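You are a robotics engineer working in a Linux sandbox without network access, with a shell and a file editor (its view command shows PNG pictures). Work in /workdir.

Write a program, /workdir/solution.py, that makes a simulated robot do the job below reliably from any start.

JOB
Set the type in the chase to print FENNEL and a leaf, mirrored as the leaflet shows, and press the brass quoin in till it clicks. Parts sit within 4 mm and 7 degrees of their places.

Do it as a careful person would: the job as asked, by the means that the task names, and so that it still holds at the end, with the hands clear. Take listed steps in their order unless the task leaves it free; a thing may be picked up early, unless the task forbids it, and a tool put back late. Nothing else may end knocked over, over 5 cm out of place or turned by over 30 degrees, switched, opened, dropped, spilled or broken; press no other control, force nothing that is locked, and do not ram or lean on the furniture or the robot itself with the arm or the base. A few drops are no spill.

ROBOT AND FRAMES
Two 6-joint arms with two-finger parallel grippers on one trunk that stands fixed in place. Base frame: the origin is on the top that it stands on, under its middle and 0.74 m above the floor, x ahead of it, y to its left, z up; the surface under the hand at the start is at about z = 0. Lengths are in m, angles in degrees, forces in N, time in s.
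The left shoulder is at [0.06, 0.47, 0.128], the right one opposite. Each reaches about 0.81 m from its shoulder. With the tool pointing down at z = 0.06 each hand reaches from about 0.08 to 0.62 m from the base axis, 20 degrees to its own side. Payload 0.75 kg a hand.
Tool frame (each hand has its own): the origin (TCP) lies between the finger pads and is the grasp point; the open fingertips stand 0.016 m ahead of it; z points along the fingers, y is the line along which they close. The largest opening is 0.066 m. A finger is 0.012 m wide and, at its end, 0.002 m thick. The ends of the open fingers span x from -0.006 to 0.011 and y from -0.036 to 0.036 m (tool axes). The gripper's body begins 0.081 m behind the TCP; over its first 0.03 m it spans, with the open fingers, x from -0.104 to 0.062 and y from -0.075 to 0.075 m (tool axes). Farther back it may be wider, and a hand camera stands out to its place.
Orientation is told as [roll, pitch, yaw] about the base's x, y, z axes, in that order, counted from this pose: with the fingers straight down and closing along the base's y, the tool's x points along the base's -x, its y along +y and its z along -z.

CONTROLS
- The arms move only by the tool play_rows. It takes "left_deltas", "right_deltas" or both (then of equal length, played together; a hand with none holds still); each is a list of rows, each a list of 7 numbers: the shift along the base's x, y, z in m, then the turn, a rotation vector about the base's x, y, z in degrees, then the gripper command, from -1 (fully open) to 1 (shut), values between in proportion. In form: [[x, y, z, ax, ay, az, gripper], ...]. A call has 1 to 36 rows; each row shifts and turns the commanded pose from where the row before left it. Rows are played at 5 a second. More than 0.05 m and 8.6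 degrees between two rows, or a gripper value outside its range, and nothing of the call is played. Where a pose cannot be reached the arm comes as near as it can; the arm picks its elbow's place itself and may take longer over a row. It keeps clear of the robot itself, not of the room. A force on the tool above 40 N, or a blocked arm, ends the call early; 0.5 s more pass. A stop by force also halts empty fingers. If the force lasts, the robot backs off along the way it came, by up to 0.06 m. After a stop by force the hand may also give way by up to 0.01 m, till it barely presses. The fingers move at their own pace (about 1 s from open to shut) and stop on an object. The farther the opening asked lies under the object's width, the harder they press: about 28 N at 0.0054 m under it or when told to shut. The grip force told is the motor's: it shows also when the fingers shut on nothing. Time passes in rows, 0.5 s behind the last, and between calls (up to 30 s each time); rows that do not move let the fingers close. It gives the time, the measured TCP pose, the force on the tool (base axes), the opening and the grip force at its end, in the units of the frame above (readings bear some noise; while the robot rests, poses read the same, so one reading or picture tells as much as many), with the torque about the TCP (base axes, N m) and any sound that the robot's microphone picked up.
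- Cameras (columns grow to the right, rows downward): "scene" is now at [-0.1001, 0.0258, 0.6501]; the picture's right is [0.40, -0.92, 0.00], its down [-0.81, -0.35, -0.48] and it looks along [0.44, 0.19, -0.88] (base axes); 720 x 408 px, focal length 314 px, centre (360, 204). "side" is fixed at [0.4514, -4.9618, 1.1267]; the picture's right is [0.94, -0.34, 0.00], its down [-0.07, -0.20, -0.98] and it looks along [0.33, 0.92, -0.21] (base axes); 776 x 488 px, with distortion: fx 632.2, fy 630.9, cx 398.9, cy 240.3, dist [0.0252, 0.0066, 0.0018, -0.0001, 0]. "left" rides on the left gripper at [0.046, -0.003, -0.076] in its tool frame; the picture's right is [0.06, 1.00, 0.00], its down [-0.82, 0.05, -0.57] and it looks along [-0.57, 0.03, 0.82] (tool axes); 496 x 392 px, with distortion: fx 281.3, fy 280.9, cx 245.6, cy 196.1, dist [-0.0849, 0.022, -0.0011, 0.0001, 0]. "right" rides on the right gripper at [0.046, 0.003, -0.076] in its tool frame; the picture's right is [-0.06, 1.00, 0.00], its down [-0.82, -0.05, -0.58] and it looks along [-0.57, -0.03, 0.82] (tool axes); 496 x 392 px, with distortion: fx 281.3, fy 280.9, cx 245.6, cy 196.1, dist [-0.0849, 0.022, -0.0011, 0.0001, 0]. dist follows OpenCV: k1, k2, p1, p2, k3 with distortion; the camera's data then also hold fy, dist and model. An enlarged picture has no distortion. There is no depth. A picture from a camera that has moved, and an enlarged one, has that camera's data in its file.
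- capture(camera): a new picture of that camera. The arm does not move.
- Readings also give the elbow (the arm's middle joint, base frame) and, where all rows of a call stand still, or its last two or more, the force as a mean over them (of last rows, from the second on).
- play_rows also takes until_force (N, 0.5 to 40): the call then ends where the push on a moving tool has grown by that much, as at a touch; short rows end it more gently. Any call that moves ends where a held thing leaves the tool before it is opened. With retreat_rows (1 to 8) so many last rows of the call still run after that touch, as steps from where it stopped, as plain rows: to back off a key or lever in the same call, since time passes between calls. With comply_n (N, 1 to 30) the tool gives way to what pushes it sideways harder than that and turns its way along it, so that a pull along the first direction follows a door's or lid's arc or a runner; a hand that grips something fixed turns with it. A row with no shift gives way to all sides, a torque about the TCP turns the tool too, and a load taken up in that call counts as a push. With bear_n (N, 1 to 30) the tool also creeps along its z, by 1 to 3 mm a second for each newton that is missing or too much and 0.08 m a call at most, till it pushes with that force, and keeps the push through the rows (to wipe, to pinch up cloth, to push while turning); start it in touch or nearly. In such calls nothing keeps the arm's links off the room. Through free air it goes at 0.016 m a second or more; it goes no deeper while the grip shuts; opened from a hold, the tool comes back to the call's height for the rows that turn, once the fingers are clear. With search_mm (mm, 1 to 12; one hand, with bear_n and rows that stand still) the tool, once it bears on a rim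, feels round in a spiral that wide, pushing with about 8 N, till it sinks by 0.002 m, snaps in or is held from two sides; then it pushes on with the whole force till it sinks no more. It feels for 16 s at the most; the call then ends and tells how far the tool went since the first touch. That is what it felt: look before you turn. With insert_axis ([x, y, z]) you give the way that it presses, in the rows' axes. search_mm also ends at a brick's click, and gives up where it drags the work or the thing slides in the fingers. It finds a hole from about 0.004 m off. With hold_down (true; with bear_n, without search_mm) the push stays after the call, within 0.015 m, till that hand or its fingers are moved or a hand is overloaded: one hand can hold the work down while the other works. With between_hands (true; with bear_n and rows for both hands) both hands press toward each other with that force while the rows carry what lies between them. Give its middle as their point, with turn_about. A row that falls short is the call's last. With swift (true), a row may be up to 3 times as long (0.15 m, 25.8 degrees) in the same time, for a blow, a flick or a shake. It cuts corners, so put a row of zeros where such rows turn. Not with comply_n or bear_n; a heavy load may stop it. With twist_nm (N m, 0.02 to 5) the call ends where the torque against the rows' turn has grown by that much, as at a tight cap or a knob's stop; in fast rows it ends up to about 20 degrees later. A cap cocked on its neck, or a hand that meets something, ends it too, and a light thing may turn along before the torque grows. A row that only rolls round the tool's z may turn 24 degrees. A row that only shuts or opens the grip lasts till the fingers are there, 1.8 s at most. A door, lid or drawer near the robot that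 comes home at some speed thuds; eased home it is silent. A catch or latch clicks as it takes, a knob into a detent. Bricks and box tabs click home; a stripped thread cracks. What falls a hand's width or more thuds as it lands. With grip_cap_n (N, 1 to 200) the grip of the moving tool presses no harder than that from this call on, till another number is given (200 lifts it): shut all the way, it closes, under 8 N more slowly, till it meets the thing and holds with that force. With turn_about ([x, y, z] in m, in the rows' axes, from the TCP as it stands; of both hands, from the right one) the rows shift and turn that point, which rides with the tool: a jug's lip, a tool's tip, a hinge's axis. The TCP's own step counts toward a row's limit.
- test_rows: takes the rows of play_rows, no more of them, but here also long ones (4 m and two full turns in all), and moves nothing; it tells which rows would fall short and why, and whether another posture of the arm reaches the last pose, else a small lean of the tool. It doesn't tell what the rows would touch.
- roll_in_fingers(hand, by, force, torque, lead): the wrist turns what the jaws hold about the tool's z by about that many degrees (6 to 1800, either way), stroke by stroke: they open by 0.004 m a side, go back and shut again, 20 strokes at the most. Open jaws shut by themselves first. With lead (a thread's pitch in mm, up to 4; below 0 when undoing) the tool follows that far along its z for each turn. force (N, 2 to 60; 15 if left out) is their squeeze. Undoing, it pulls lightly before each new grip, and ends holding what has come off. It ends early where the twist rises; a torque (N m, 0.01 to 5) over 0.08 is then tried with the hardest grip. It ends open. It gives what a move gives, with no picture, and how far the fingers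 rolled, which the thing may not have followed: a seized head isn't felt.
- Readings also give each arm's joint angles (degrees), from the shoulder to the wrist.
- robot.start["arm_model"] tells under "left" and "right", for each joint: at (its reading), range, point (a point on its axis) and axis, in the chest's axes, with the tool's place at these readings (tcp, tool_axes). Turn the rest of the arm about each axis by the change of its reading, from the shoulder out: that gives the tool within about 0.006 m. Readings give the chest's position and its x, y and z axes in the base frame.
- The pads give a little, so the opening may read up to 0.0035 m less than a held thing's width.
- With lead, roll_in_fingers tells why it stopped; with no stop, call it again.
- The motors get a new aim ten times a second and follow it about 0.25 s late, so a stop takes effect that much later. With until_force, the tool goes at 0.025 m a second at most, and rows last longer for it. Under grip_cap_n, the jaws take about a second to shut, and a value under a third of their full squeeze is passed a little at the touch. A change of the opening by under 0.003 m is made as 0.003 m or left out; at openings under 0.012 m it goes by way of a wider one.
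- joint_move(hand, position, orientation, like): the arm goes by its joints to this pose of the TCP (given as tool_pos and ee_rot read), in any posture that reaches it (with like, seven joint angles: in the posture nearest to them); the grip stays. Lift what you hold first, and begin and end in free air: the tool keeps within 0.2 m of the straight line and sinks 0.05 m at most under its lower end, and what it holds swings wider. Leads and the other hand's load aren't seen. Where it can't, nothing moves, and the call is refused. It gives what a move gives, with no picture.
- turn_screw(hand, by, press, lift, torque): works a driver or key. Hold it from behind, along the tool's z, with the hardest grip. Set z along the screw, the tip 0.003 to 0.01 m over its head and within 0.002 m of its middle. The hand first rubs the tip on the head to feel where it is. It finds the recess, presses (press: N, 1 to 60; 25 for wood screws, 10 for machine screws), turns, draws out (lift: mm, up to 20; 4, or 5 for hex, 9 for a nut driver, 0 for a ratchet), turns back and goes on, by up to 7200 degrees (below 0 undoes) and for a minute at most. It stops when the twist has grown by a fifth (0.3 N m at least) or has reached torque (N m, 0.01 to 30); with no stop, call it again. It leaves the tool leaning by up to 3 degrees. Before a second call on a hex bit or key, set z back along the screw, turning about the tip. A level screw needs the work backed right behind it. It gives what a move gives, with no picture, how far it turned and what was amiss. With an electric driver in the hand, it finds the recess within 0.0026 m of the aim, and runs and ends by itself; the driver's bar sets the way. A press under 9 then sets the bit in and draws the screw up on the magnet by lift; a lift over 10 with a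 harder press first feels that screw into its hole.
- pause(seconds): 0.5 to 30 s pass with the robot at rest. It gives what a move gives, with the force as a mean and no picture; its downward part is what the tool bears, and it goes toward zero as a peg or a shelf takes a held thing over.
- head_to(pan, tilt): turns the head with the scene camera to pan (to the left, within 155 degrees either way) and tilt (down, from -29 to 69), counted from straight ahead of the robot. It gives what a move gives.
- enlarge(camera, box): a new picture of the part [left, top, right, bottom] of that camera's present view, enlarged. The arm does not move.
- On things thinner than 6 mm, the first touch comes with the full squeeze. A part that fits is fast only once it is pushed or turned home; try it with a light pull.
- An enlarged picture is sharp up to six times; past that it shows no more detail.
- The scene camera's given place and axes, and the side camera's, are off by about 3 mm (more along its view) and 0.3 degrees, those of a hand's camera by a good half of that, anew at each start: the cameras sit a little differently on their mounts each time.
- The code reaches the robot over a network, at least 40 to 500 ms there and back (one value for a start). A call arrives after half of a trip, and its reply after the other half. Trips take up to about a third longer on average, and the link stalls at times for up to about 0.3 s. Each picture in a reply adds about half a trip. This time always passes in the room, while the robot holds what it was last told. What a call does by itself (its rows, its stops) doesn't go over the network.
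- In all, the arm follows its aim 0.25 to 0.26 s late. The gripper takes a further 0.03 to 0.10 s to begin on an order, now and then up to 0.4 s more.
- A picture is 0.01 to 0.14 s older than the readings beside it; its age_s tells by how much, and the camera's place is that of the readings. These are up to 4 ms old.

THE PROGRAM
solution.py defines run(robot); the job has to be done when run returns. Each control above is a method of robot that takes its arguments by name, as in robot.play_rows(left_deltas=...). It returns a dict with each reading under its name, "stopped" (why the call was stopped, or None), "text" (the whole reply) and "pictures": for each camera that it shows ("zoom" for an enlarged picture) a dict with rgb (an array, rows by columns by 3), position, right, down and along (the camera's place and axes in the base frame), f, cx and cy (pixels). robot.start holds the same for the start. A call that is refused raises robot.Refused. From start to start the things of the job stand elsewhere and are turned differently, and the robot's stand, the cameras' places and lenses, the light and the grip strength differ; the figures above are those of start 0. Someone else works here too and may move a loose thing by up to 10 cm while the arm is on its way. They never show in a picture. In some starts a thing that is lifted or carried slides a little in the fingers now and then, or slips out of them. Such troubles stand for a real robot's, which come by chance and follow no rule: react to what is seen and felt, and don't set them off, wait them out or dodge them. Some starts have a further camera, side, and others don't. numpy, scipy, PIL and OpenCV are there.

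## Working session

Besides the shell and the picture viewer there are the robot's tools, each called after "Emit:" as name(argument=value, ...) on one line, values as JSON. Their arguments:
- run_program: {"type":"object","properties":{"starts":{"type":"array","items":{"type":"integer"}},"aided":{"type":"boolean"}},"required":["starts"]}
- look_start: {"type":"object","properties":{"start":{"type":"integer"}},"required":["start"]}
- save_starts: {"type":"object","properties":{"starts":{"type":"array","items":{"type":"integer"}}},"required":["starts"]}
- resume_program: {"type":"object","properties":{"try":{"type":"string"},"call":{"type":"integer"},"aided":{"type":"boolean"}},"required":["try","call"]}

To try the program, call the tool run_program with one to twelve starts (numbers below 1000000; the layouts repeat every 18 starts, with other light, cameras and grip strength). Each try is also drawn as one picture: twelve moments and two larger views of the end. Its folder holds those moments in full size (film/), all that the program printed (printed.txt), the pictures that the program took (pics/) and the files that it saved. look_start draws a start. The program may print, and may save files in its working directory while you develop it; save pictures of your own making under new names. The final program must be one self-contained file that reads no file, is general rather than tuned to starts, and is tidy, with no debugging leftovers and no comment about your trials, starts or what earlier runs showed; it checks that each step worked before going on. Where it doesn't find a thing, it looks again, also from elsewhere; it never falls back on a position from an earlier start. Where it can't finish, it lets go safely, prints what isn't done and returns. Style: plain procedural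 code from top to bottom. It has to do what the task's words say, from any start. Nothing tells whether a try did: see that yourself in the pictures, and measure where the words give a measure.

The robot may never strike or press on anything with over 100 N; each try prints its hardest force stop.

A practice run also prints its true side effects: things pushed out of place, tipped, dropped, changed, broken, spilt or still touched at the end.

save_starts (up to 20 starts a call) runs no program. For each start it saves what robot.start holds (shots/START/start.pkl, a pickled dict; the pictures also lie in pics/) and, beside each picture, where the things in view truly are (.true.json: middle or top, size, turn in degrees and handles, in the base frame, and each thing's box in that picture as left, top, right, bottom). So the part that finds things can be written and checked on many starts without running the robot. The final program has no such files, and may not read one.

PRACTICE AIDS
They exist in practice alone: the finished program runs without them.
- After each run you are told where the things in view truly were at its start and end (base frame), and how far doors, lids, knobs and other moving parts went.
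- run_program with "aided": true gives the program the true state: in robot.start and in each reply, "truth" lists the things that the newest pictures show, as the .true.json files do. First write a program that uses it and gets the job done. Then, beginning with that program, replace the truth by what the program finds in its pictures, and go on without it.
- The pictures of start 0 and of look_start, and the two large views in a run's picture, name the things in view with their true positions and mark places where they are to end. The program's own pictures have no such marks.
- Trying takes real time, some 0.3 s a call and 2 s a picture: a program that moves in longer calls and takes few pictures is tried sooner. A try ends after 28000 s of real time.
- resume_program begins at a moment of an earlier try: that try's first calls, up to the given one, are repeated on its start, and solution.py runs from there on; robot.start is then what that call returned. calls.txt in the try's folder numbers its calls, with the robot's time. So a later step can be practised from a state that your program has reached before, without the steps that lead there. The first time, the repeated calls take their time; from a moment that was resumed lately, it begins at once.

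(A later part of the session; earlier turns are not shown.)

View /tmp/a.png

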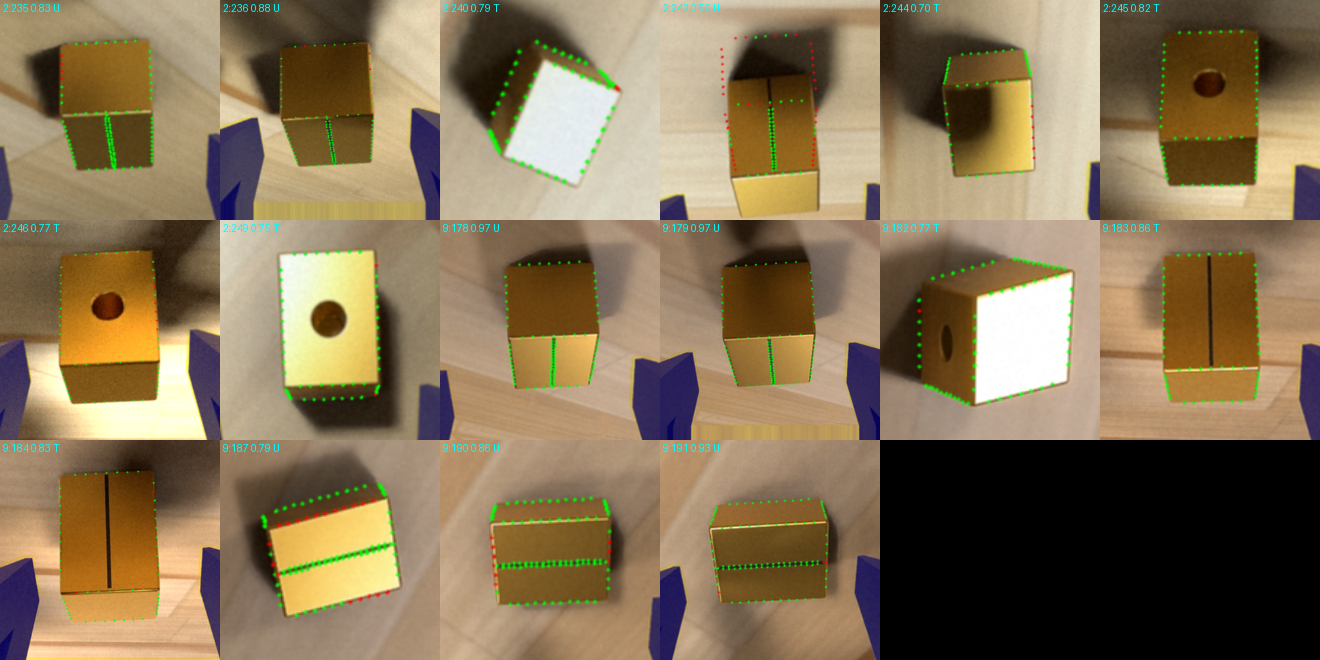

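```bash
cd /workdir && wc -l src/*.py && cat src/a_head.py src/b_vision.py src/c_motion.py
```

```text
   70 src/a_head.py
  265 src/b_vision.py
  272 src/c_motion.py
  112 src/d_find.py
  154 src/e_survey.py
  175 src/f_handle.py
  140 src/g_set.py
   54 src/h_run.py
 1242 total
"""Sets FENNEL and a leaf in the chase, from right to left, and presses the quoin home.

Lengths are in mm and angles in degrees, except in the calls to the robot.
"""
from itertools import product

import cv2
import numpy as np
from numpy.linalg import inv, norm
from scipy.spatial.transform import Rotation

# The pieces. In a piece's frame x runs along the line, y to the letter's top and z up.
LINE = ('F', 'E', 'N', 'N', 'E', 'L', 'leaf', 'quoin')
WIDTH = {'F': 20, 'E': 22, 'N': 27.5, 'L': 17.8, 'leaf': 33, 'quoin': 22, 'T': 25, 'H': 30}
DEPTH, HEIGHT, RELIEF = 30, 20, 3
SYMMETRIC = ('N', 'quoin')
# The ways in which a piece can stand, as (kind, turn); the turns that topple it; all turns that keep a box's axes.
UPRIGHT = [(kind, (0, 0, half)) for kind in WIDTH for half in (0, 180) if not (half and kind in SYMMETRIC)]
TOPPLES = ((90, 0, 0), (0, 90, 0), (180, 0, 0))
QUARTER_TURNS = Rotation.create_group('O').as_rotvec(degrees=True)
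GLYPH = {
    'F': [(3.8, -12.5), (7.8, -12.5), (7.8, 12.5), (-7.8, 12.5), (-7.8, 8.45), (3.8, 8.45),
          (3.8, 2.5), (-4.4, 2.5), (-4.4, -1.55), (3.8, -1.55)],
    'E': [(-9.05, -12.5), (9.05, -12.5), (9.05, 12.5), (-9.05, 12.5), (-9.05, 8.45), (5, 8.45),
          (5, 2.5), (-4.8, 2.5), (-4.8, -1.55), (5, -1.55), (5, -8.45), (-9.05, -8.45)],
    'N': [(-11.55, -12.5), (-7.5, -12.5), (-7.5, -11.25), (7.5, 5.1), (7.5, -12.5), (11.55, -12.5),
          (11.55, 12.5), (7.5, 12.5), (7.5, 11.25), (-7.5, -5.1), (-7.5, 12.5), (-11.55, 12.5)],
    'L': [(-6.85, -12.5), (6.85, -12.5), (6.85, 12.5), (2.8, 12.5), (2.8, -8.45), (-6.85, -8.45)],
    'T': [(-2, -12.5), (2, -12.5), (2, 8.45), (10.3, 8.45), (10.3, 12.5), (-10.3, 12.5), (-10.3, 8.45), (-2, 8.45)],
    'H': [(-12.9, -12.5), (-8.8, -12.5), (-8.8, -1.55), (8.8, -1.55), (8.8, -12.5), (12.9, -12.5),
          (12.9, 12.5), (8.8, 12.5), (8.8, 2.5), (-8.8, 2.5), (-8.8, 12.5), (-12.9, 12.5)],
    'leaf': [(10.8, 9.3), (8.5, 9.7), (6.4, 9.2), (3.7, 9.5), (1.2, 8), (-2.7, 7.9), (-4.7, 5.4), (-7.9, 4.9),
             (-8.6, 4.2), (-9.3, 1.5), (-11.5, 0.2), (-11.7, -3), (-12.4, -5.5), (-11.2, -9.1), (-10, -10),
             (-7.4, -11.3), (-5.3, -10.8), (-3, -11.5), (-1.6, -11.3), (-0.7, -9.9), (0.4, -9.3), (2, -9.3),
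             (3.4, -8.7), (4.5, -5.4), (7.4, -3.7), (8, -0.2), (9.9, 2), (10.3, 5.2), (11.1, 6.7), (11.1, 8.6)],
}

# The chase: half sizes of its outline and its slot, the height of its rim, and what is printed on it.
CHASE, SLOT, RIM, PRINT = (117.9, 42), (97.7, 15.6), 20, 0.1
# How far a seated piece's shoulder stands over the rim, and where along the slot the quoin's pin is.
SEAT, PIN = 10.5, -86.5
DOT = (-86.5, -29, 6)
TEXT_BAND, STEM = (-32.4, -25.5), 1.5
TEXT_STEMS = (-42.15, -33.65, -26.6, -20.35, -5.45, 0.35, 5.65, 12.95, 23.4, 27.9, 32.35, 41.4, 56.1, 62.4, 68.95, 76.8)

# The hand. Its frame is the tool frame turned upright: with the fingers down, z is up and the camera is at -x.
# FINGER is the outline of a fingertip as that camera sees it, y counted from the pad.
FINGER = [(-11.15, 9.7, -1.24), (-8.15, 2.65, -16.76), (-8.3, 0, -16.55), (1.23, -0.08, -16.5), (7.21, 1.6, -0.35)]
PAD = np.array([-3.5, 0, -16.5])
BODY = np.array([(x, y, 81) for x in (-62, 104) for y in (-75, 75)])
OPEN = 66
BITE, ROLL, LEAN = 10, 10, 30
HANDS = ('left', 'right')

# Cues for edges: rising warmth (red over blue), rising lightness, or any contrast.
WARM, LIGHT, ANY = 0, 1, 2
STILL = np.zeros(6)
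# How far each joint trails its command when it moves, for its friction.
LAG = np.array([0.2, 1.1, 0.27, 0.42, 0.35, 0.36])

# Long moves keep to this strip of x, clear of the arms' bases, the head's pole and the leaflet.
LANE = (255, 290)
CARRY, HOVER, SURVEY, REACH = 83, 55, 250, 555
# How many steps may be spent on one piece.
PATIENCE = 30


class Trouble(Exception):
    """A step did not work."""



# ---------------------------------------------------------------- poses

def rigid(shift=(0, 0, 0), turn=(0, 0, 0)):
    """A 4x4 pose from a shift and a rotation vector."""
    pose = np.eye(4)
    pose[:3, :3] = cv2.Rodrigues(np.radians(np.array(turn, float)))[0]
    pose[:3, 3] = shift
    return pose


def turn_of(matrix):
    return Rotation.from_matrix(matrix[:3, :3]).as_rotvec(degrees=True)


def yaw_of(pose):
    return np.degrees(np.arctan2(pose[1, 0] - pose[0, 1], pose[0, 0] + pose[1, 1]))


def tilt_of(pose):
    return np.degrees(np.arccos(np.clip(pose[2, 2], -1, 1)))


def step_between(start, end):
    """The shift and the turn, both in base axes, that lead from one pose to another."""
    return np.r_[end[:3, 3] - start[:3, 3], turn_of(end[:3, :3] @ start[:3, :3].T)]


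def backed(pose, distance):
    return pose @ rigid((0, 0, distance))


def carry(pose, points):
    return np.asarray(points, float) @ pose[:3, :3].T + pose[:3, 3]


def wrap(angle):
    return (angle + 180) % 360 - 180


# ---------------------------------------------------------------- edge models
# A model has a row for each point on an edge: place, direction, cue.
# The cue's value rises to the right of the direction, as the camera sees it.

def edge(start, end, cue, spacing=1.5):
    start, end = np.array(start, float), np.array(end, float)
    length = norm(end - start)
    count = max(1, int(length / spacing))
    along = (np.arange(count)[:, None] + 1) / (count + 1)
    return np.c_[start + along * (end - start), np.tile(np.r_[(end - start) / length, cue], (count, 1))]


def loop(corners, height, cue, spacing=1.5):
    corners = [(x, y, height) for x, y in corners]
    return np.vstack([edge(a, b, cue, spacing) for a, b in zip(corners, corners[1:] + corners[:1])])


def rectangle(half_x, half_y):
    return [(-half_x, -half_y), (half_x, -half_y), (half_x, half_y), (-half_x, half_y)]


def box_edges(half, centre, eye):
    """The edges of a box that bound it as seen from eye, and those of the face that is turned to it."""
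    rows, facing = [], np.abs(eye - centre).argmax()
    for axis in range(3):
        i, j = (axis + 1) % 3, (axis + 2) % 3
        for side_i in (-1, 1):
            for side_j in (-1, 1):
                middle, way = np.array(centre, float), np.zeros(3)
                middle[i] += side_i * half[i]
                middle[j] += side_j * half[j]
                way[axis] = half[axis] - 1
                sees_i = side_i * (eye[i] - centre[i]) > half[i]
                sees_j = side_j * (eye[j] - centre[j]) > half[j]
                if sees_i != sees_j or (sees_i and axis != facing):
                    rows.append(edge(middle - way, middle + way, ANY, 2.5))
    return np.vstack(rows)


def size_of(kind):
    return np.array([WIDTH[kind], DEPTH, HEIGHT])


def piece_model(kind, eye, bare):
    """A piece in its own frame: the origin is in the middle of its shoulder, z is up. A bare one is just the body."""
    body = box_edges(size_of(kind) / 2 - 0.15, (0, 0, -HEIGHT / 2), eye)
    if bare:
        return body
    if kind == 'quoin':
        return np.vstack([body, loop(rectangle(0.4, 14.1), 0, LIGHT)])
    return np.vstack([body, loop(GLYPH[kind], RELIEF, WARM)])


def chase_model(eye):
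    """The chase in its own frame: the origin is in the middle of the slot, level with the rim."""
    rim = loop(rectangle(*CHASE), -0.5, WARM, 2)
    outward = np.c_[rim[:, 4], -rim[:, 3]]
    rim = rim[((eye[:2] - rim[:, :2]) * outward).sum(1) < 0]
    around = np.radians(np.arange(360, 0, -15))
    dot = loop(np.c_[np.cos(around), np.sin(around)] * DOT[2] + DOT[:2], PRINT, WARM)
    rows = [rim, dot, loop(rectangle(*SLOT), 0, LIGHT, 3)]
    low, high = TEXT_BAND
    for x in TEXT_STEMS:
        rows.append(edge((x - STEM / 2, low, PRINT), (x - STEM / 2, high, PRINT), LIGHT))
        rows.append(edge((x + STEM / 2, high, PRINT), (x + STEM / 2, low, PRINT), LIGHT))
    return np.vstack(rows)


def finger_corners(opening, side):
    return (np.array(FINGER) + (0, opening / 2, 0)) * (1, side, 1)


def finger_model(opening):
    rows = []
    for side in (1, -1):
        back, outer, near, far, inner = finger_corners(opening, side)
        for a, b in ((back, outer), (near, far), (far, inner)):
            rows.append(edge(*((a, b) if side > 0 else (b, a)), LIGHT, 0.8))
    return np.vstack(rows)


# ---------------------------------------------------------------- pictures

def project(view, pose, points):
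    seen = carry(inv(view['camera']) @ pose, points)
    return seen[..., :2] / np.maximum(seen[..., 2:], 1) * view['focal'] + view['centre']


def eye_in(view, pose):
    return (inv(pose) @ view['camera'])[:3, 3]


def pixels_per_mm(view, pose):
    return view['focal'][0] / max(20, norm(eye_in(view, pose)))


def slopes(cues, blur, clear):
    """Gradients of warmth and of lightness, each in units of its own grain."""
    smooth = cv2.GaussianBlur(cues, (0, 0), blur)
    field = np.dstack([cv2.Sobel(smooth[..., c], cv2.CV_32F, *way) / 8 for c in (0, 1) for way in ((1, 0), (0, 1))])
    for c, floor in ((0, 0.004), (2, 0.008)):
        field[..., c:c + 2] /= floor + np.median(np.r_[0, np.hypot(field[..., c], field[..., c + 1])[clear > 0]])
    return field


def make_view(picture, camera, tool, opening):
    """A picture without distortion, with its cues and with the fingers masked out."""
    focal = np.array([picture['f'], picture.get('fy', picture['f'])])
    centre = np.array([picture['cx'], picture['cy']])
    rgb = np.ascontiguousarray(picture['rgb'], np.uint8)
    if 'dist' in picture:
        lens = np.array([[focal[0], 0, centre[0]], [0, focal[1], centre[1]], [0, 0, 1]])
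        rgb = cv2.undistort(rgb, lens, np.array(picture['dist'], float))
    level = np.log(cv2.GaussianBlur(rgb.astype(np.float32), (0, 0), 0.6) + 12)
    cues = np.dstack([level[..., 0] - level[..., 2], level.mean(2)])
    view = dict(camera=camera, tool=tool, opening=opening, focal=focal, centre=centre, cues=cues)
    clear = np.zeros(rgb.shape[:2], np.uint8)
    clear[3:-3, 3:-3] = 1
    for side in (1, -1):
        back, outer, near, far, inner = project(view, tool, finger_corners(opening - 1, side) - (0.5, 0, 0.5))
        wedge = [outer + 60 * (back - outer), outer, near, far, far + 60 * (inner - far)]
        cv2.fillPoly(clear, [np.round(wedge).astype(np.int32)], 0)
    return dict(view, clear=clear, slopes=slopes(cues, 0.8, clear))


def hide(view, pose, half, centre):
    """Masks out what a box covers."""
    corners = np.array([(x, y, z) for x in (-1, 1) for y in (-1, 1) for z in (-1, 1)]) * half + centre
    hull = cv2.convexHull(np.round(project(view, pose, corners)).astype(np.int32))
    return dict(view, clear=cv2.fillConvexPoly(view['clear'].copy(), hull, 0))


def sample(image, places):
    return cv2.remap(image, np.ascontiguousarray(places, np.float32), None, cv2.INTER_LINEAR)


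def lay_over(view, pose, model):
    """The model's points in the picture, and the normals of their edges."""
    places = project(view, pose, model[:, :3])
    way = project(view, pose, model[:, :3] + 0.1 * model[:, 3:6]) - places
    way /= norm(way, axis=1, keepdims=True) + 1e-9
    return places, np.c_[-way[:, 1], way[:, 0]]


def find_edges(view, pose, model, reach):
    """Looks across each model edge for the picture's edge, as far as reach pixels."""
    places, normals = lay_over(view, pose, model)
    steps = np.linspace(-reach - 1, reach + 1, int(4 * reach) + 5)
    across = places[:, None] + steps[:, None] * normals[:, None]
    field = np.mean([sample(view['slopes'], across + k * normals[:, None, ::-1] * (1, -1)) for k in (-1.5, 0, 1.5)], 0)
    warm, light = (field[..., c] * normals[:, :1] + field[..., c + 1] * normals[:, 1:] for c in (0, 2))
    strength = np.maximum(np.choose(model[:, 6:].astype(int), [warm, light, np.hypot(warm, light)]), 0)
    peaks = (strength[:, 1:-1] >= strength[:, :-2]) & (strength[:, 1:-1] > strength[:, 2:])
    merit = peaks * strength[:, 1:-1] * np.exp(-0.5 * (steps[1:-1] / reach) ** 2)
    best = merit.argmax(1) + 1
    before, top, after = (strength[np.arange(len(best)), best + k] for k in (-1, 0, 1))
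    offset = steps[best] + (steps[1] - steps[0]) * np.clip((after - before) / (4 * top - 2 * before - 2 * after + 1e-6), -1, 1)
    visible = sample(view['clear'], places[:, None])[:, 0] > 0
    trust = visible * (merit.max(1) > 0) * top ** 2 / (top ** 2 + 6)
    return places + offset[:, None] * normals, normals, trust, visible


def fit(view, pose, model_for, doubt, reach=2.0, prior=None):
    """Refines a pose on the picture's edges. doubt is how far off it may be, in its own axes.

    Returns the pose, its covariance, how much of the model was seen, and as score the share of that which agrees.
    """
    prior = pose if prior is None else prior
    stiffness = np.diag(1 / np.array(doubt, float) ** 2)
    scale = pixels_per_mm(view, pose)
    fine = max(1.5, 0.4 * scale)
    for span in np.geomspace(max(fine, reach * scale), fine, 5).tolist() + [fine]:
        model = model_for(eye_in(view, pose))
        found, normals, trust, visible = find_edges(view, pose, model, span)
        for _ in range(3):
            def misses(trial):
                return ((project(view, trial, model[:, :3]) - found) * normals).sum(1)
            miss = misses(pose)
            slope = np.array([misses(pose @ rigid(d[:3], d[3:])) - miss for d in np.eye(6) * 0.01]).T / 0.01
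            weight = trust / (1 + (miss / (0.3 * span)) ** 2) ** 2 / (0.6 * span) ** 2
            drift = inv(prior) @ pose
            certainty = slope.T @ (slope * weight[:, None]) + stiffness
            step = -np.linalg.solve(certainty, slope.T @ (weight * miss) + stiffness @ np.r_[drift[:3, 3], turn_of(drift)])
            pose = pose @ rigid(step[:3], step[3:])
    agree = trust / (1 + (miss / (0.6 * fine)) ** 4)
    return dict(pose=pose, score=agree.sum() / max(1, visible.sum()), seen=visible.sum(), share=visible.mean(), spread=inv(certainty))


def flatten(view, plane, size, grain):
    """The cues and the mask as they lie on the xy plane of a pose, size cells to each side of its origin."""
    cells = np.arange(-size, size + 1) * grain
    x, y = np.meshgrid(cells, cells)
    places = project(view, plane, np.dstack([x, y, 0 * x]))
    blur = max(0.3, 0.4 * grain * pixels_per_mm(view, plane))
    clear = cv2.erode(sample(view['clear'], places), np.ones((3, 3)))
    return sample(cv2.GaussianBlur(view['cues'], (0, 0), blur), places), clear


def search(view, plane, trials, span, grain=0.8):
    """Slides each (pose, model) of trials along a plane by up to span. Returns the best (score, pose) of each."""
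    eye = eye_in(view, plane)

    def on_plane(pose, points):
        points = carry(inv(plane) @ pose, points)
        return np.clip((eye + (points - eye) * eye[2] / (eye[2] - points[:, 2:])) / grain, -300, 300) @ (1, 1j, 0)

    laid = [(on_plane(pose, model[:, :3]), on_plane(pose, model[:, :3] + 0.1 * model[:, 3:6])) for pose, model in trials]
    radius = int(span / grain)
    size = radius + int(max(np.abs(places).max() for places, _ in laid)) + 2
    cues, clear = flatten(view, plane, size, grain)
    warm, light = np.moveaxis(slopes(cues, 0.8, clear).view(np.complex64) * clear[..., None], 2, 0)
    fields = np.array([warm / (abs(warm) + 3), light / (abs(light) + 3),
                       (warm ** 2 + light ** 2) / (abs(warm) ** 2 + abs(light) ** 2 + 12)])
    windows = np.lib.stride_tricks.sliding_window_view(fields, (2 * radius + 1,) * 2, axis=(1, 2))
    results = []
    for (pose, model), (places, ahead) in zip(trials, laid):
        cue = model[:, 6].astype(int)
        normals = (-1j * (ahead - places) / (abs(ahead - places) + 1e-9)) ** np.where(cue == ANY, 2, 1)
        rows, columns = np.round([places.imag, places.real]).astype(int) + size - radius
        votes = np.tensordot(normals.conj().astype(np.complex64), windows[cue, rows, columns], 1).real / len(cue)
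        row, column = np.unravel_index(votes.argmax(), votes.shape)
        shift = plane[:3, :2] @ (column - radius, row - radius) * grain
        results.append((votes.max(), rigid(shift) @ pose))
    return results


# ---------------------------------------------------------------- the arms

def start_job(robot):
    """All that is known while the job runs.

    belief holds the errors of both arms' joint readings and the chase's x, y and yaw; doubt is its covariance.
    pieces lie loose, line holds those that are set. tried, handled and lost are about the piece that is next.
    """
    chest = np.eye(4)
    chest[:3, :3] = np.array(robot.start['chest axes']).T
    chest[:3, 3] = np.array(robot.start['chest position']) * 1000
    job = dict(robot=robot, reading=robot.start, heard='', surveyed=False, vain_searches=0,
               pieces=[], line=[], tried=[], handled=False, lost=None, sighted=np.eye(4), belief=np.zeros(15),
               doubt=np.diag(np.array([0.7, 0.7, 0.7, 2.5, 2.5, 2.5] * 2 + [1e3, 1e3, 1e2]) ** 2))
    for index, hand in enumerate(HANDS):
        model = robot.start['arm_model'][hand]
        moving = np.ptp(model['range'], axis=1) > 1
        tool = np.eye(4)
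        tool[:3, :3] = Rotation.from_matrix(np.array(model['tool_axes']).T * (-1, 1, -1)).as_matrix()
        tool[:3, 3] = np.array(model['tcp']) * 1000
        job[hand] = dict(moving=moving, at=np.array(model['at'])[moving], range=np.array(model['range'])[moving],
                         axes=np.array(model['axis'])[moving] @ chest[:3, :3].T, tool=chest @ tool,
                         points=carry(chest, np.array(model['point'])[moving] * 1000),
                         part=slice(6 * index, 6 * index + 6), opening=OPEN, held=None, parked=False, lag=np.zeros(6))
        picture = robot.start['pictures'][hand]
        camera = rigid(np.array(picture['position']) * 1000)
        camera[:3, :3] = Rotation.from_matrix(np.transpose([picture[key] for key in ('right', 'down', 'along')])).as_matrix()
        job[hand]['camera'] = inv(read_pose(job, hand)) @ camera
    return job


def forward(arm, joints):
    """The hand's pose at these joint angles, and the step that one degree of each joint gives it."""
    pose, axes, points = np.eye(4), [], []
    for axis, point, angle in zip(arm['axes'], arm['points'], joints - arm['at']):
        axes.append(pose[:3, :3] @ axis)
        points.append(carry(pose, point))
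        link = rigid(turn=axis * angle)
        link[:3, 3] = point - link[:3, :3] @ point
        pose = pose @ link
    pose = pose @ arm['tool']
    return pose, np.r_[np.radians(np.cross(axes, pose[:3, 3] - points)).T, np.transpose(axes)]


def joints_for(arm, pose, joints):
    """The joint angles for a pose, sought from the given ones."""
    for _ in range(40):
        now, rates = forward(arm, joints)
        miss = step_between(now, pose)
        if np.abs(miss).max() < 0.01:
            break
        change = np.linalg.solve(rates.T @ rates + 0.01 * np.eye(6), rates.T @ miss)
        joints = joints + change / max(1, np.abs(change).max() / 20)
    return joints


def read_joints(job, hand):
    return np.array(job['reading'][hand + '_joint angles'])[job[hand]['moving']]


def read_pose(job, hand):
    pose = rigid(np.array(job['reading'][hand + '_tool_pos']) * 1000)
    pose[:3, :3] = Rotation.from_euler('xyz', job['reading'][hand + '_ee_rot'], degrees=True).as_matrix()
    return pose


def read_opening(job, hand):
    return job['reading'][hand + '_opening'] * 1000


def hand_pose(job, hand):
    """Where the hand truly is, as far as the errors of its readings are known."""
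    arm, joints = job[hand], read_joints(job, hand)
    return forward(arm, joints + job['belief'][arm['part']])[0] @ inv(forward(arm, joints)[0]) @ read_pose(job, hand)


def chase_pose(job):
    x, y, yaw = job['belief'][12:]
    return rigid((x, y, RIM), (0, 0, yaw))


def learn(job, hand, view, found, of_chase):
    """Corrects the arm's readings by a fit of something that lies flat. Returns its corrected pose."""
    arm, pose, before = job[hand], found['pose'], hand_pose(job, hand)
    lever = np.eye(6)
    lever[:3, 3:] = np.radians(np.cross(np.eye(3), pose[:3, 3] - before[:3, 3])).T
    effect = np.zeros((6, 15))
    effect[:, arm['part']] = lever @ forward(arm, read_joints(job, hand) + job['belief'][arm['part']])[1]
    effect[(0, 1, 5), (12, 13, 14)] = -1
    axes = np.kron(np.eye(2), pose[:3, :3])
    sight = np.r_[pose[:3, 3] - view['camera'][:3, 3], 0, 0, 0] * (0.003 if of_chase else 0.012)
    noise = (4 * axes @ found['spread'] @ axes.T + np.outer(sight, sight)
             + lever @ np.diag([1, 1, 1, 0.3, 0.3, 0.3]) ** 2 @ lever.T)
    flat = chase_pose(job) if of_chase else rigid((*pose[:2, 3], HEIGHT), (0, 0, yaw_of(pose)))
    used = slice(0, 6) if of_chase else slice(2, 5)
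    effect, noise, miss = effect[used], noise[used, used], step_between(pose, flat)[used]
    job['doubt'][arm['part'], arm['part']] += np.diag([0.03, 0.03, 0.03, 0.1, 0.1, 0.1]) ** 2
    trust = inv(effect @ job['doubt'] @ effect.T + noise)
    trust /= max(1, miss @ trust @ miss / 12)
    gain = job['doubt'] @ effect.T @ trust
    job['belief'] = job['belief'] + gain @ miss
    job['doubt'] = job['doubt'] - gain @ effect @ job['doubt']
    return hand_pose(job, hand) @ inv(before) @ pose


def bearing(job, hand, pose):
    """How far a pose is from the arm's shoulder, and in which direction."""
    x, y = pose[:2, 3] - job[hand]['points'][0, :2]
    return np.hypot(x, y), np.degrees(np.arctan2(y, x))


def twist_of(job, hand, pose):
    """How far the wrist is turned from its middle at this pose."""
    return wrap(yaw_of(pose) - bearing(job, hand, pose)[1])


def route(job, hand, goals, pace=30):
    """The steps that lead the hand along straight lines through the goals, without overturning the wrist.

    Each joint is commanded ahead by its lag. Also returns the joints' command at the end.
    """
    arm, errors = job[hand], job['belief'][job[hand]['part']]
    start, lag, steps = hand_pose(job, hand), arm['lag'], []
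    joints = joints_for(arm, start, read_joints(job, hand) + errors)
    command = forward(arm, joints - errors + lag)[0]
    for goal in goals:
        ends = [np.r_[pose[:3, 3], turn_of(pose @ rigid(turn=(0, 0, -yaw_of(pose)))), twist_of(job, hand, pose)]
                for pose in (start, goal)]
        change = ends[1] - ends[0]
        swing = abs(change[6] + wrap(bearing(job, hand, goal)[1] - bearing(job, hand, start)[1]))
        count = int(1.3 * max(norm(change[:3]) / pace, (norm(change[3:6]) + swing) / 8)) + 1
        for share in np.arange(1, count + 1) / count:
            place = ends[0] + change * (share - 0.05 * np.sin(2 * np.pi * share))
            pose = rigid(place[:3], place[3:6])
            pose = pose @ rigid(turn=(0, 0, place[6] + bearing(job, hand, pose)[1]))
            before, joints = joints, joints_for(arm, pose, joints)
            lag = np.clip(lag + 8 * LAG * (joints - before), -LAG, LAG)
            aim = forward(arm, joints - errors + lag)[0]
            step = step_between(command, aim)
            parts = int(max(norm(step[:3]) / 48, norm(step[3:]) / 8.4)) + 1
            steps += [step / parts] * parts
            command = aim
        start = goal
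    return steps, joints - errors + lag


def as_rows(job, hand, steps):
    grip = 1 - 2 * job[hand]['opening'] / OPEN
    return [[*(np.array(step[:3]) / 1000).tolist(), *np.array(step[3:], float).tolist(), grip] for step in steps]


def play(job, hand, steps, **options):
    """Plays steps as rows. Returns why they were stopped, or None."""
    rows = as_rows(job, hand, steps)
    for first in range(0, len(rows), 36):
        job['reading'] = job['robot'].play_rows(**{hand + '_deltas': rows[first:first + 36]}, **options)
        job['heard'] += str(job['reading'].get('heard', ''))
        if job['reading']['stopped']:
            break
    return job['reading']['stopped']


def move(job, hand, *goals, pace=30, pressing=False):
    """Moves through the goals. With pressing, the last one lies beyond something that the hand will bear on."""
    arm = job[hand]
    steps, command = route(job, hand, goals, pace)
    stopped = play(job, hand, steps + [STILL])
    lag = command - joints_for(arm, read_pose(job, hand), read_joints(job, hand))
    arm['lag'] = 0 * lag if stopped else lag if pressing else np.clip(lag, -LAG, LAG)
    arm['parked'] = False
    if arm['held'] and abs(read_opening(job, hand) - arm['held']['span']) > 6:
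        kind, job['lost'], arm['held'] = arm['held']['kind'], hand_pose(job, hand), None
        raise Trouble(f'the {kind} slipped out of the {hand} hand')
    if stopped and not pressing:
        raise Trouble(stopped)
    return stopped


def set_fingers(job, hand, opening):
    job[hand]['opening'] = opening
    play(job, hand, [STILL] * 2)


def settle(job, hand, goal, within):
    """Nudges the hand until it rests at the goal, against the friction of its joints."""
    for attempt in range(9):
        miss = step_between(hand_pose(job, hand), goal)
        if max(np.abs(miss[:3]).max(), 1.3 * np.abs(miss[3:]).max()) < within * max(1, attempt / 4):
            return
        move(job, hand, goal)
    raise Trouble(f'the {hand} hand does not get to its place')


def in_lane(job, hand, pose):
    """The nearest pose in the lane, at carrying height or above."""
    x = np.clip(pose[0, 3], *LANE)
    base = job[hand]['points'][0]
    half = np.sqrt(REACH ** 2 - (x - base[0]) ** 2)
    return rigid((x, np.clip(pose[1, 3], base[1] - half, base[1] + half), max(CARRY, pose[2, 3])), turn_of(pose))


def way_to(job, hand, goal):
    """The waypoints from where the hand is to a goal: out along the fingers, through the lane, and in."""
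    now = hand_pose(job, hand)
    clear = backed(now, max(0, CARRY - now[2, 3]) / now[2, 2])
    way = [now]
    for pose in (clear, in_lane(job, hand, clear), in_lane(job, hand, goal)):
        if min(np.abs(step_between(pose, other)).max() for other in (way[-1], goal)) > 8:
            way.append(pose)
    return way[1:] + [goal]


def park(job, hand):
    if not job[hand]['parked']:
        place = rigid((LANE[1], job[hand]['points'][0, 1], 200))
        move(job, hand, *way_to(job, hand, place), pace=40)
        job[hand]['parked'] = True


def make_way(job, hand):
    park(job, HANDS[1 - HANDS.index(hand)])


def travel(job, hand, goal):
    make_way(job, hand)
    move(job, hand, *way_to(job, hand, goal))


def can_reach(job, hand, hover, goal):
    """Whether the arm can travel to hover and go on to the goal."""
    arm = job[hand]
    if abs(twist_of(job, hand, goal)) > 165:
        return False
    make_way(job, hand)
    steps, command = route(job, hand, way_to(job, hand, hover) + [goal], 45)
    if norm(step_between(forward(arm, command + job['belief'][arm['part']])[0], goal)) > 20:
        return False
    rows = as_rows(job, hand, [group.sum(0) for group in np.array_split(np.array(steps), min(36, len(steps)))])
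    return 'every row is in reach' in job['robot'].test_rows(**{hand + '_deltas': rows})['text']


# ---------------------------------------------------------------- looking

def photo(job, hand, around=None):
    """A view from the hand's camera; with around, an enlarged one of just these points."""
    tool = hand_pose(job, hand)
    lens = job['robot'].start['pictures'][hand]
    camera = tool @ job[hand]['camera']
    if around is None:
        picture = job['robot'].capture(camera=hand)['pictures'][hand]
    else:
        seen = carry(inv(camera), around)
        places = cv2.projectPoints(seen, np.zeros(3), np.zeros(3), np.array(
            [[lens['f'], 0, lens['cx']], [0, lens['f'], lens['cy']], [0, 0, 1.0]]), np.array(lens.get('dist', [0] * 5), float))[0][:, 0]
        frame = np.array(lens['rgb'].shape[1::-1])
        size = frame * np.clip((np.ptp(places, axis=0) / frame).max(), 1 / 6, 0.95)
        corner = np.clip((places.min(0) + places.max(0) - size) / 2, 0, frame - size)
        picture = job['robot'].enlarge(camera=hand, box=np.r_[corner, corner + size].astype(int).tolist())['pictures']['zoom']
    return make_view(picture, camera, tool, read_opening(job, hand))


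def calibrate_camera(job, hand, view):
    """Finds where the camera sits on the hand from the fingertips in its picture."""
    model = finger_model(view['opening'])
    view = dict(view, clear=np.ones_like(view['clear']))
    guess = search(view, view['tool'] @ rigid(PAD), [(view['tool'], model)], 8, 0.5)[0][1]
    found = fit(view, guess, lambda eye: model, (4, 4, 4, 0.01, 0.01, 0.01), 1.5, view['tool'])
    if found['score'] > 0.85:
        job[hand]['camera'] = inv(found['pose']) @ view['camera']
    return found['score'] > 0.85
```

```bash
cd /workdir && cat src/d_find.py src/e_survey.py
```

```text
# ---------------------------------------------------------------- finding things in a view

def body_of(kind):
    """Half sizes and middle of the box round a piece."""
    top = 0 if kind == 'quoin' else RELIEF
    return np.array([WIDTH[kind] / 2, DEPTH / 2, (HEIGHT + top) / 2]), np.array([0, 0, (top - HEIGHT) / 2])


def corners_of(pose, half, centre=(0, 0, 0)):
    return carry(pose, np.array([(x, y, z) for x in (-1, 1) for y in (-1, 1) for z in (-1, 1)]) * half + centre)


def best_of(results):
    return max(results, key=lambda result: result[0])[1]


def about_middle(turn):
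    """Turns a piece about the middle of its body."""
    return rigid((0, 0, -HEIGHT / 2), turn) @ rigid((0, 0, HEIGHT / 2))


def spot_of(pose):
    """Where a piece's origin would be if it were turned upright."""
    return carry(pose, (0, 0, -HEIGHT / 2)) + (0, 0, HEIGHT / 2)


def toppled(pose):
    return tilt_of(pose) > 45


def likeness(view, kind, pose):
    """How well a piece's top shows its mark, up to 1: the cold parts of a glyph, or the quoin's dark seam."""
    size, grain = 40, 0.4
    if kind == 'quoin':
        cues = flatten(view, pose, size, grain)[0]
        across = np.median(cues[size - 25:size + 26, size - 6:size + 7, 1], axis=0)
        return np.clip(8 * (min(across[0], across[-1]) - across[4:9].min()), 0, 0.8)
    cues, clear = flatten(view, backed(pose, RELIEF), size, grain)
    glyph = cv2.fillPoly(np.zeros_like(clear), [np.round(np.array(GLYPH[kind]) / grain + size).astype(np.int32)], 1)
    x, y = np.meshgrid(*[np.abs(np.arange(-size, size + 1)) * grain] * 2)
    face = (x < WIDTH[kind] / 2 - 1) & (y < DEPTH / 2 - 1.5) & (clear > 0)
    if face.sum() < 200 or glyph[face].std() * cues[face, 0].std() == 0:
        return 0
    return -np.corrcoef(glyph[face], cues[face, 0])[0, 1]


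def match_piece(view, kind, pose, span, doubt, frame=np.eye(4)):
    """The best fit of a piece near a pose. It is sought along the xy plane of frame, in whose axes doubt is given."""
    def model_for(eye):
        return piece_model(kind, eye, toppled(pose))
    plane = rigid(pose[:3, 3], turn_of(frame))
    in_plane = inv(plane) @ pose
    doubt = (np.reshape(doubt, (2, 3)) @ in_plane[:3, :3] ** 2).ravel()
    model = model_for(eye_in(view, pose))
    trials = [(plane @ rigid(turn=(0, 0, yaw)) @ in_plane, model) for yaw in (-7, -3.5, 0, 3.5, 7)]
    guess = best_of(search(view, plane, trials, span, 0.6))
    found = fit(view, fit(view, guess, model_for, doubt)['pose'], model_for, doubt, 1, guess)
    bonus = 0 if toppled(pose) else 0.6 * (likeness(view, kind, found['pose']) - 0.8)
    return dict(found, kind=kind, score=found['score'] + bonus)


def match_chase(view, pose, span, turn, doubt):
    """The best fit of the chase near a pose, turned by up to turn about the point under the hand."""
    pivot = rigid((np.clip((inv(pose) @ view['tool'])[0, 3], -100, 100), 0, 0))
    poses = [pose @ pivot @ rigid(turn=(0, 0, angle)) @ inv(pivot) for angle in np.arange(-turn, turn + 0.1, 1.5)]
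    model = chase_model(eye_in(view, pose))
    guess = best_of(search(view, pose, [(trial, model) for trial in poses], span, max(0.6, span / 20)))
    return fit(view, fit(view, guess, chase_model, doubt, max(1.5, span / 5))['pose'], chase_model, doubt, 1, guess)


def spots(view):
    """Places on the table where the picture has strong edges in all directions, the strongest first."""
    size, grain = 200, 1.5
    plane = rigid((*(view['camera'][:2, 3] + 150 * view['camera'][:2, 2]), HEIGHT))
    cues, clear = flatten(view, plane, size, grain)
    field = slopes(cues, 1, clear).view(np.complex64) * cv2.erode(clear, np.ones((5, 5)))[..., None]
    field = field ** 2 / (abs(field) ** 2 + 16)
    total, real, imaginary = (cv2.GaussianBlur(part.sum(2), (0, 0), 6) for part in (abs(field), field.real, field.imag))
    merit = (total - np.hypot(real, imaginary)) * clear
    rows, columns = np.nonzero((merit == cv2.dilate(merit, np.ones((25, 25)))) & (merit > 0.35))
    order = np.argsort(-merit[rows, columns])
    return carry(plane, np.c_[columns - size, rows - size, 0 * rows][order] * grain)


def identify(view, spot, span, ways):
    """The piece that explains the most edges near a spot. ways lists the (kind, turn) that it may have."""
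    fits = []
    for kind, turn in ways:
        poses = [rigid(spot, (0, 0, yaw)) @ about_middle(turn) for yaw in range(0, 180, 10)]
        trials = [(pose, piece_model(kind, eye_in(view, pose), toppled(pose))) for pose in poses]
        fits.append(match_piece(view, kind, best_of(search(view, rigid(spot), trials, span, 1)), 3, (5, 5, 6, 3, 3, 8)))
    return max(fits, key=lambda found: (found['score'] - 0.5) * found['seen'])


def look_alike(kind, pose, like):
    """Of the poses of a piece that can't be told from this one, the one that is turned most nearly like another."""
    if toppled(pose):
        size, turns = size_of(kind), [about_middle(turn) for turn in QUARTER_TURNS]
        turns = [turn for turn in turns if toppled(pose @ turn) and np.abs(np.abs(turn[:3, :3]) @ size - size).max() < 3.5]
    else:
        turns = [about_middle((0, 0, half)) for half in ((0, 180) if kind in SYMMETRIC else (0,))]
    return min((pose @ turn for turn in turns), key=lambda other: norm(step_between(other, like)[3:]))


def spot_chase(view):
    """The best fit of the chase anywhere in a view. It faces the robot, more or less."""
    plane = rigid((*(view['camera'][:2, 3] + 200 * view['camera'][:2, 2]), RIM))
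    outline = loop(rectangle(*CHASE), -3, WARM, 4)
    results = search(view, plane, [(plane @ rigid(turn=(0, 0, yaw)), outline) for yaw in range(-150, -29, 4)], 160, 3)
    return match_chase(view, best_of(results), 18, 4.5, (20, 20, 10, 5, 5, 5))


# ---------------------------------------------------------------- the survey

def stations():
    """The (round, hand, pose) of each view of the table. Later rounds look from other sides."""
    return [(index, hand, rigid((x if y < 300 else max(x, LANE[0]), side * y, SURVEY), (0, 0, side * (turn - 90))))
            for index, (x, turn) in enumerate(((270, 0), (160, -30), (350, 30), (270, 180)))
            for hand, side, ys in (('left', 1, (40, 160, 280, 400, 520)), ('right', -1, (400, 280, 160, 40))) for y in ys]


def off_chase(job, point):
    """How far a point lies outside the chase's outline."""
    return (np.abs(carry(inv(chase_pose(job)), point)[..., :2]) - CHASE).max(-1)


def calibrate(job, hand):
    for place in (rigid((LANE[1], job[hand]['points'][0, 1] * share, 150), (0, 0, yaw)) for share, yaw in ((1, 0), (0.7, 0), (0.7, 180))):
        travel(job, hand, place)
        if calibrate_camera(job, hand, photo(job, hand)):
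            return
    print(f'The {hand} fingertips were not recognised; the camera is taken to be where it is told.')


def study_chase(job, hand, view, span):
    """Learns the chase's place and the arm's errors from a view. Returns whether the chase was there."""
    found = match_chase(hide_line(job, view), chase_pose(job), span, 6, (20, 20, 10, 5, 5, 5))
    if found['score'] > 0.55 and found['share'] > 0.3:
        learn(job, hand, view, found, True)
        return True
    return False


def hide_line(job, view, depth=HEIGHT):
    """Masks out the pieces that are set, down to depth under their shoulders."""
    for kind, pose in job['line']:
        half = np.array([WIDTH[kind], DEPTH, RELIEF + depth]) / 2 + depth / HEIGHT
        view = hide(view, chase_pose(job) @ job['sighted'] @ pose, half, (0, 0, (RELIEF - depth) / 2))
    return view


def find_chase(job):
    """Finds the chase, then looks at it from three sides, which also shows the errors of the left arm."""
    for _, hand, station in sorted(stations(), key=lambda item: (item[0], item[1], abs(item[2][1, 3] - 270))):
        travel(job, hand, station)
        found = spot_chase(photo(job, hand))
        if found['score'] < 0.5:
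            continue
        job['belief'][12:] = *found['pose'][:2, 3], yaw_of(found['pose'])
        job['doubt'][12:], job['doubt'][:, 12:] = 0, 0
        job['doubt'][12:, 12:] = np.diag([50, 50, 20]) ** 2
        seen = 0
        for shift, yaw in (((-100, 0, 140), 0), ((-20, -20, 120), 90), ((-60, 0, 70), 0)):
            travel(job, 'left', chase_pose(job) @ rigid(shift, (0, 0, yaw)))
            seen += study_chase(job, 'left', photo(job, 'left'), 25 if seen else 45)
            if not seen:
                break
        if seen >= 2:
            return
    job['vain_searches'] += 1
    raise Trouble('the chase was not found')


def next_kind(job):
    return LINE[len(job['line'])]


def forget(job, pose, within):
    job['pieces'] = [piece for piece in job['pieces'] if norm((spot_of(piece['pose']) - spot_of(pose))[:2]) > within]


def inspect(job, hand, spot, span, known_toppled=False):
    """Takes an enlarged picture of a spot and notes the loose piece that lies there. Returns it, or None."""
    view = hide_line(job, photo(job, hand, corners_of(rigid(spot), (span + 20, span + 20, 8), (0, 0, -8))), 0)
    found, least_score, least_share = identify(view, spot, span, UPRIGHT), 0.55, 0.6
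    may_have_fallen = job['handled'] and norm(spot[:2] - job['lost'][:2, 3]) < 150 and off_chase(job, spot) > 8
    if found['score'] < least_score and may_have_fallen:
        found = identify(view, spot, span, [(next_kind(job), turn) for turn in TOPPLES])
        least_score, least_share = 0.5 if known_toppled else 0.67, 0.85
    apart = [norm(np.diff([project(view, pose, (0, 0, 0)) for pose in (chase_pose(job) @ seat, found['pose'])], axis=0))
             for _, seat in job['line']]
    is_set = min(apart, default=np.inf) < 11 * pixels_per_mm(view, found['pose'])
    if is_set or found['score'] < least_score or found['share'] < least_share:
        return None
    pose, score = resting_pose(job, hand, view, found), found['score'] * found['share'] ** 0.5
    forget(job, pose, 20)
    job['pieces'].append(dict(kind=found['kind'], pose=pose, score=score))
    return job['pieces'][-1]


def resting_pose(job, hand, view, found):
    """The pose of a fitted piece. One that lies on the table is level, and shows the arm's errors."""
    pose = found['pose']
    if off_chase(job, pose[:3, 3]) < 20 or tilt_of(pose) > 10:
        return pose
    pose = learn(job, hand, view, found, False)
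    return rigid(pose[:3, 3], (0, 0, yaw_of(pose)))


def look_from(job, hand, station, on_chase):
    """Inspects what lies in the near part of the view from a station and is not known yet."""
    job[hand]['opening'] = OPEN
    travel(job, hand, station)
    view = photo(job, hand)
    if hand == 'right' and abs(station[1, 3]) < 100:
        study_chase(job, hand, view, 35)
    poles = np.array([(0, 0, 65)] + [(*job[side]['points'][0, :2], 105) for side in HANDS])
    for spot in spots(view)[:20]:
        if off_chase(job, spot) < 8:
            if not on_chase:
                continue
            spot += (view['camera'][:3, 3] - spot) * 18 / (view['camera'][2, 3] - spot[2])
        ahead = carry(inv(view['tool']), spot)[0]
        known = any(norm(piece['pose'][:2, 3] - spot[:2]) < 28 for piece in job['pieces'] if piece['score'] > 0.68)
        on_robot = (norm(poles[:, :2] - spot[:2], axis=1) < poles[:, 2]).any()
        if -45 < ahead < 160 and spot[0] < 540 and not known and not on_robot:
            inspect(job, hand, spot, 26)


def missing(job):
    """The pieces that are still to be set and whose place is not known."""
    wanted = list(LINE[len(job['line']):])
    for piece in job['pieces'] + [job[hand]['held'] for hand in HANDS if job[hand]['held']]:
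        if piece['kind'] in wanted:
            wanted.remove(piece['kind'])
    return wanted


def survey(job):
    """Finds the chase and looks over the whole table, also from other sides as long as pieces are missing."""
    for hand in HANDS:
        calibrate(job, hand)
    find_chase(job)
    for index, hand, station in stations():
        if index and not missing(job):
            break
        look_from(job, hand, station, False)
    job['surveyed'] = True


def look_again(job, kind):
    """Searches for a piece, beginning where one was last lost."""
    def detour(item):
        index, _, station = item
        return 40 * index + (0 if job['lost'] is None else norm((inv(station) @ job['lost'])[:2, 3] * (1, 0.4) - (50, 0)))
    for count, (_, hand, station) in enumerate(sorted(stations(), key=detour)):
        if count == 6:
            # It may have been taken for another piece.
            job['pieces'] = [dict(piece, score=min(0.6, piece['score'])) for piece in job['pieces']]
        look_from(job, hand, station, True)
        if kind not in missing(job):
            return
    job['vain_searches'] += 1
    raise Trouble(f'the {kind} was not found')
```

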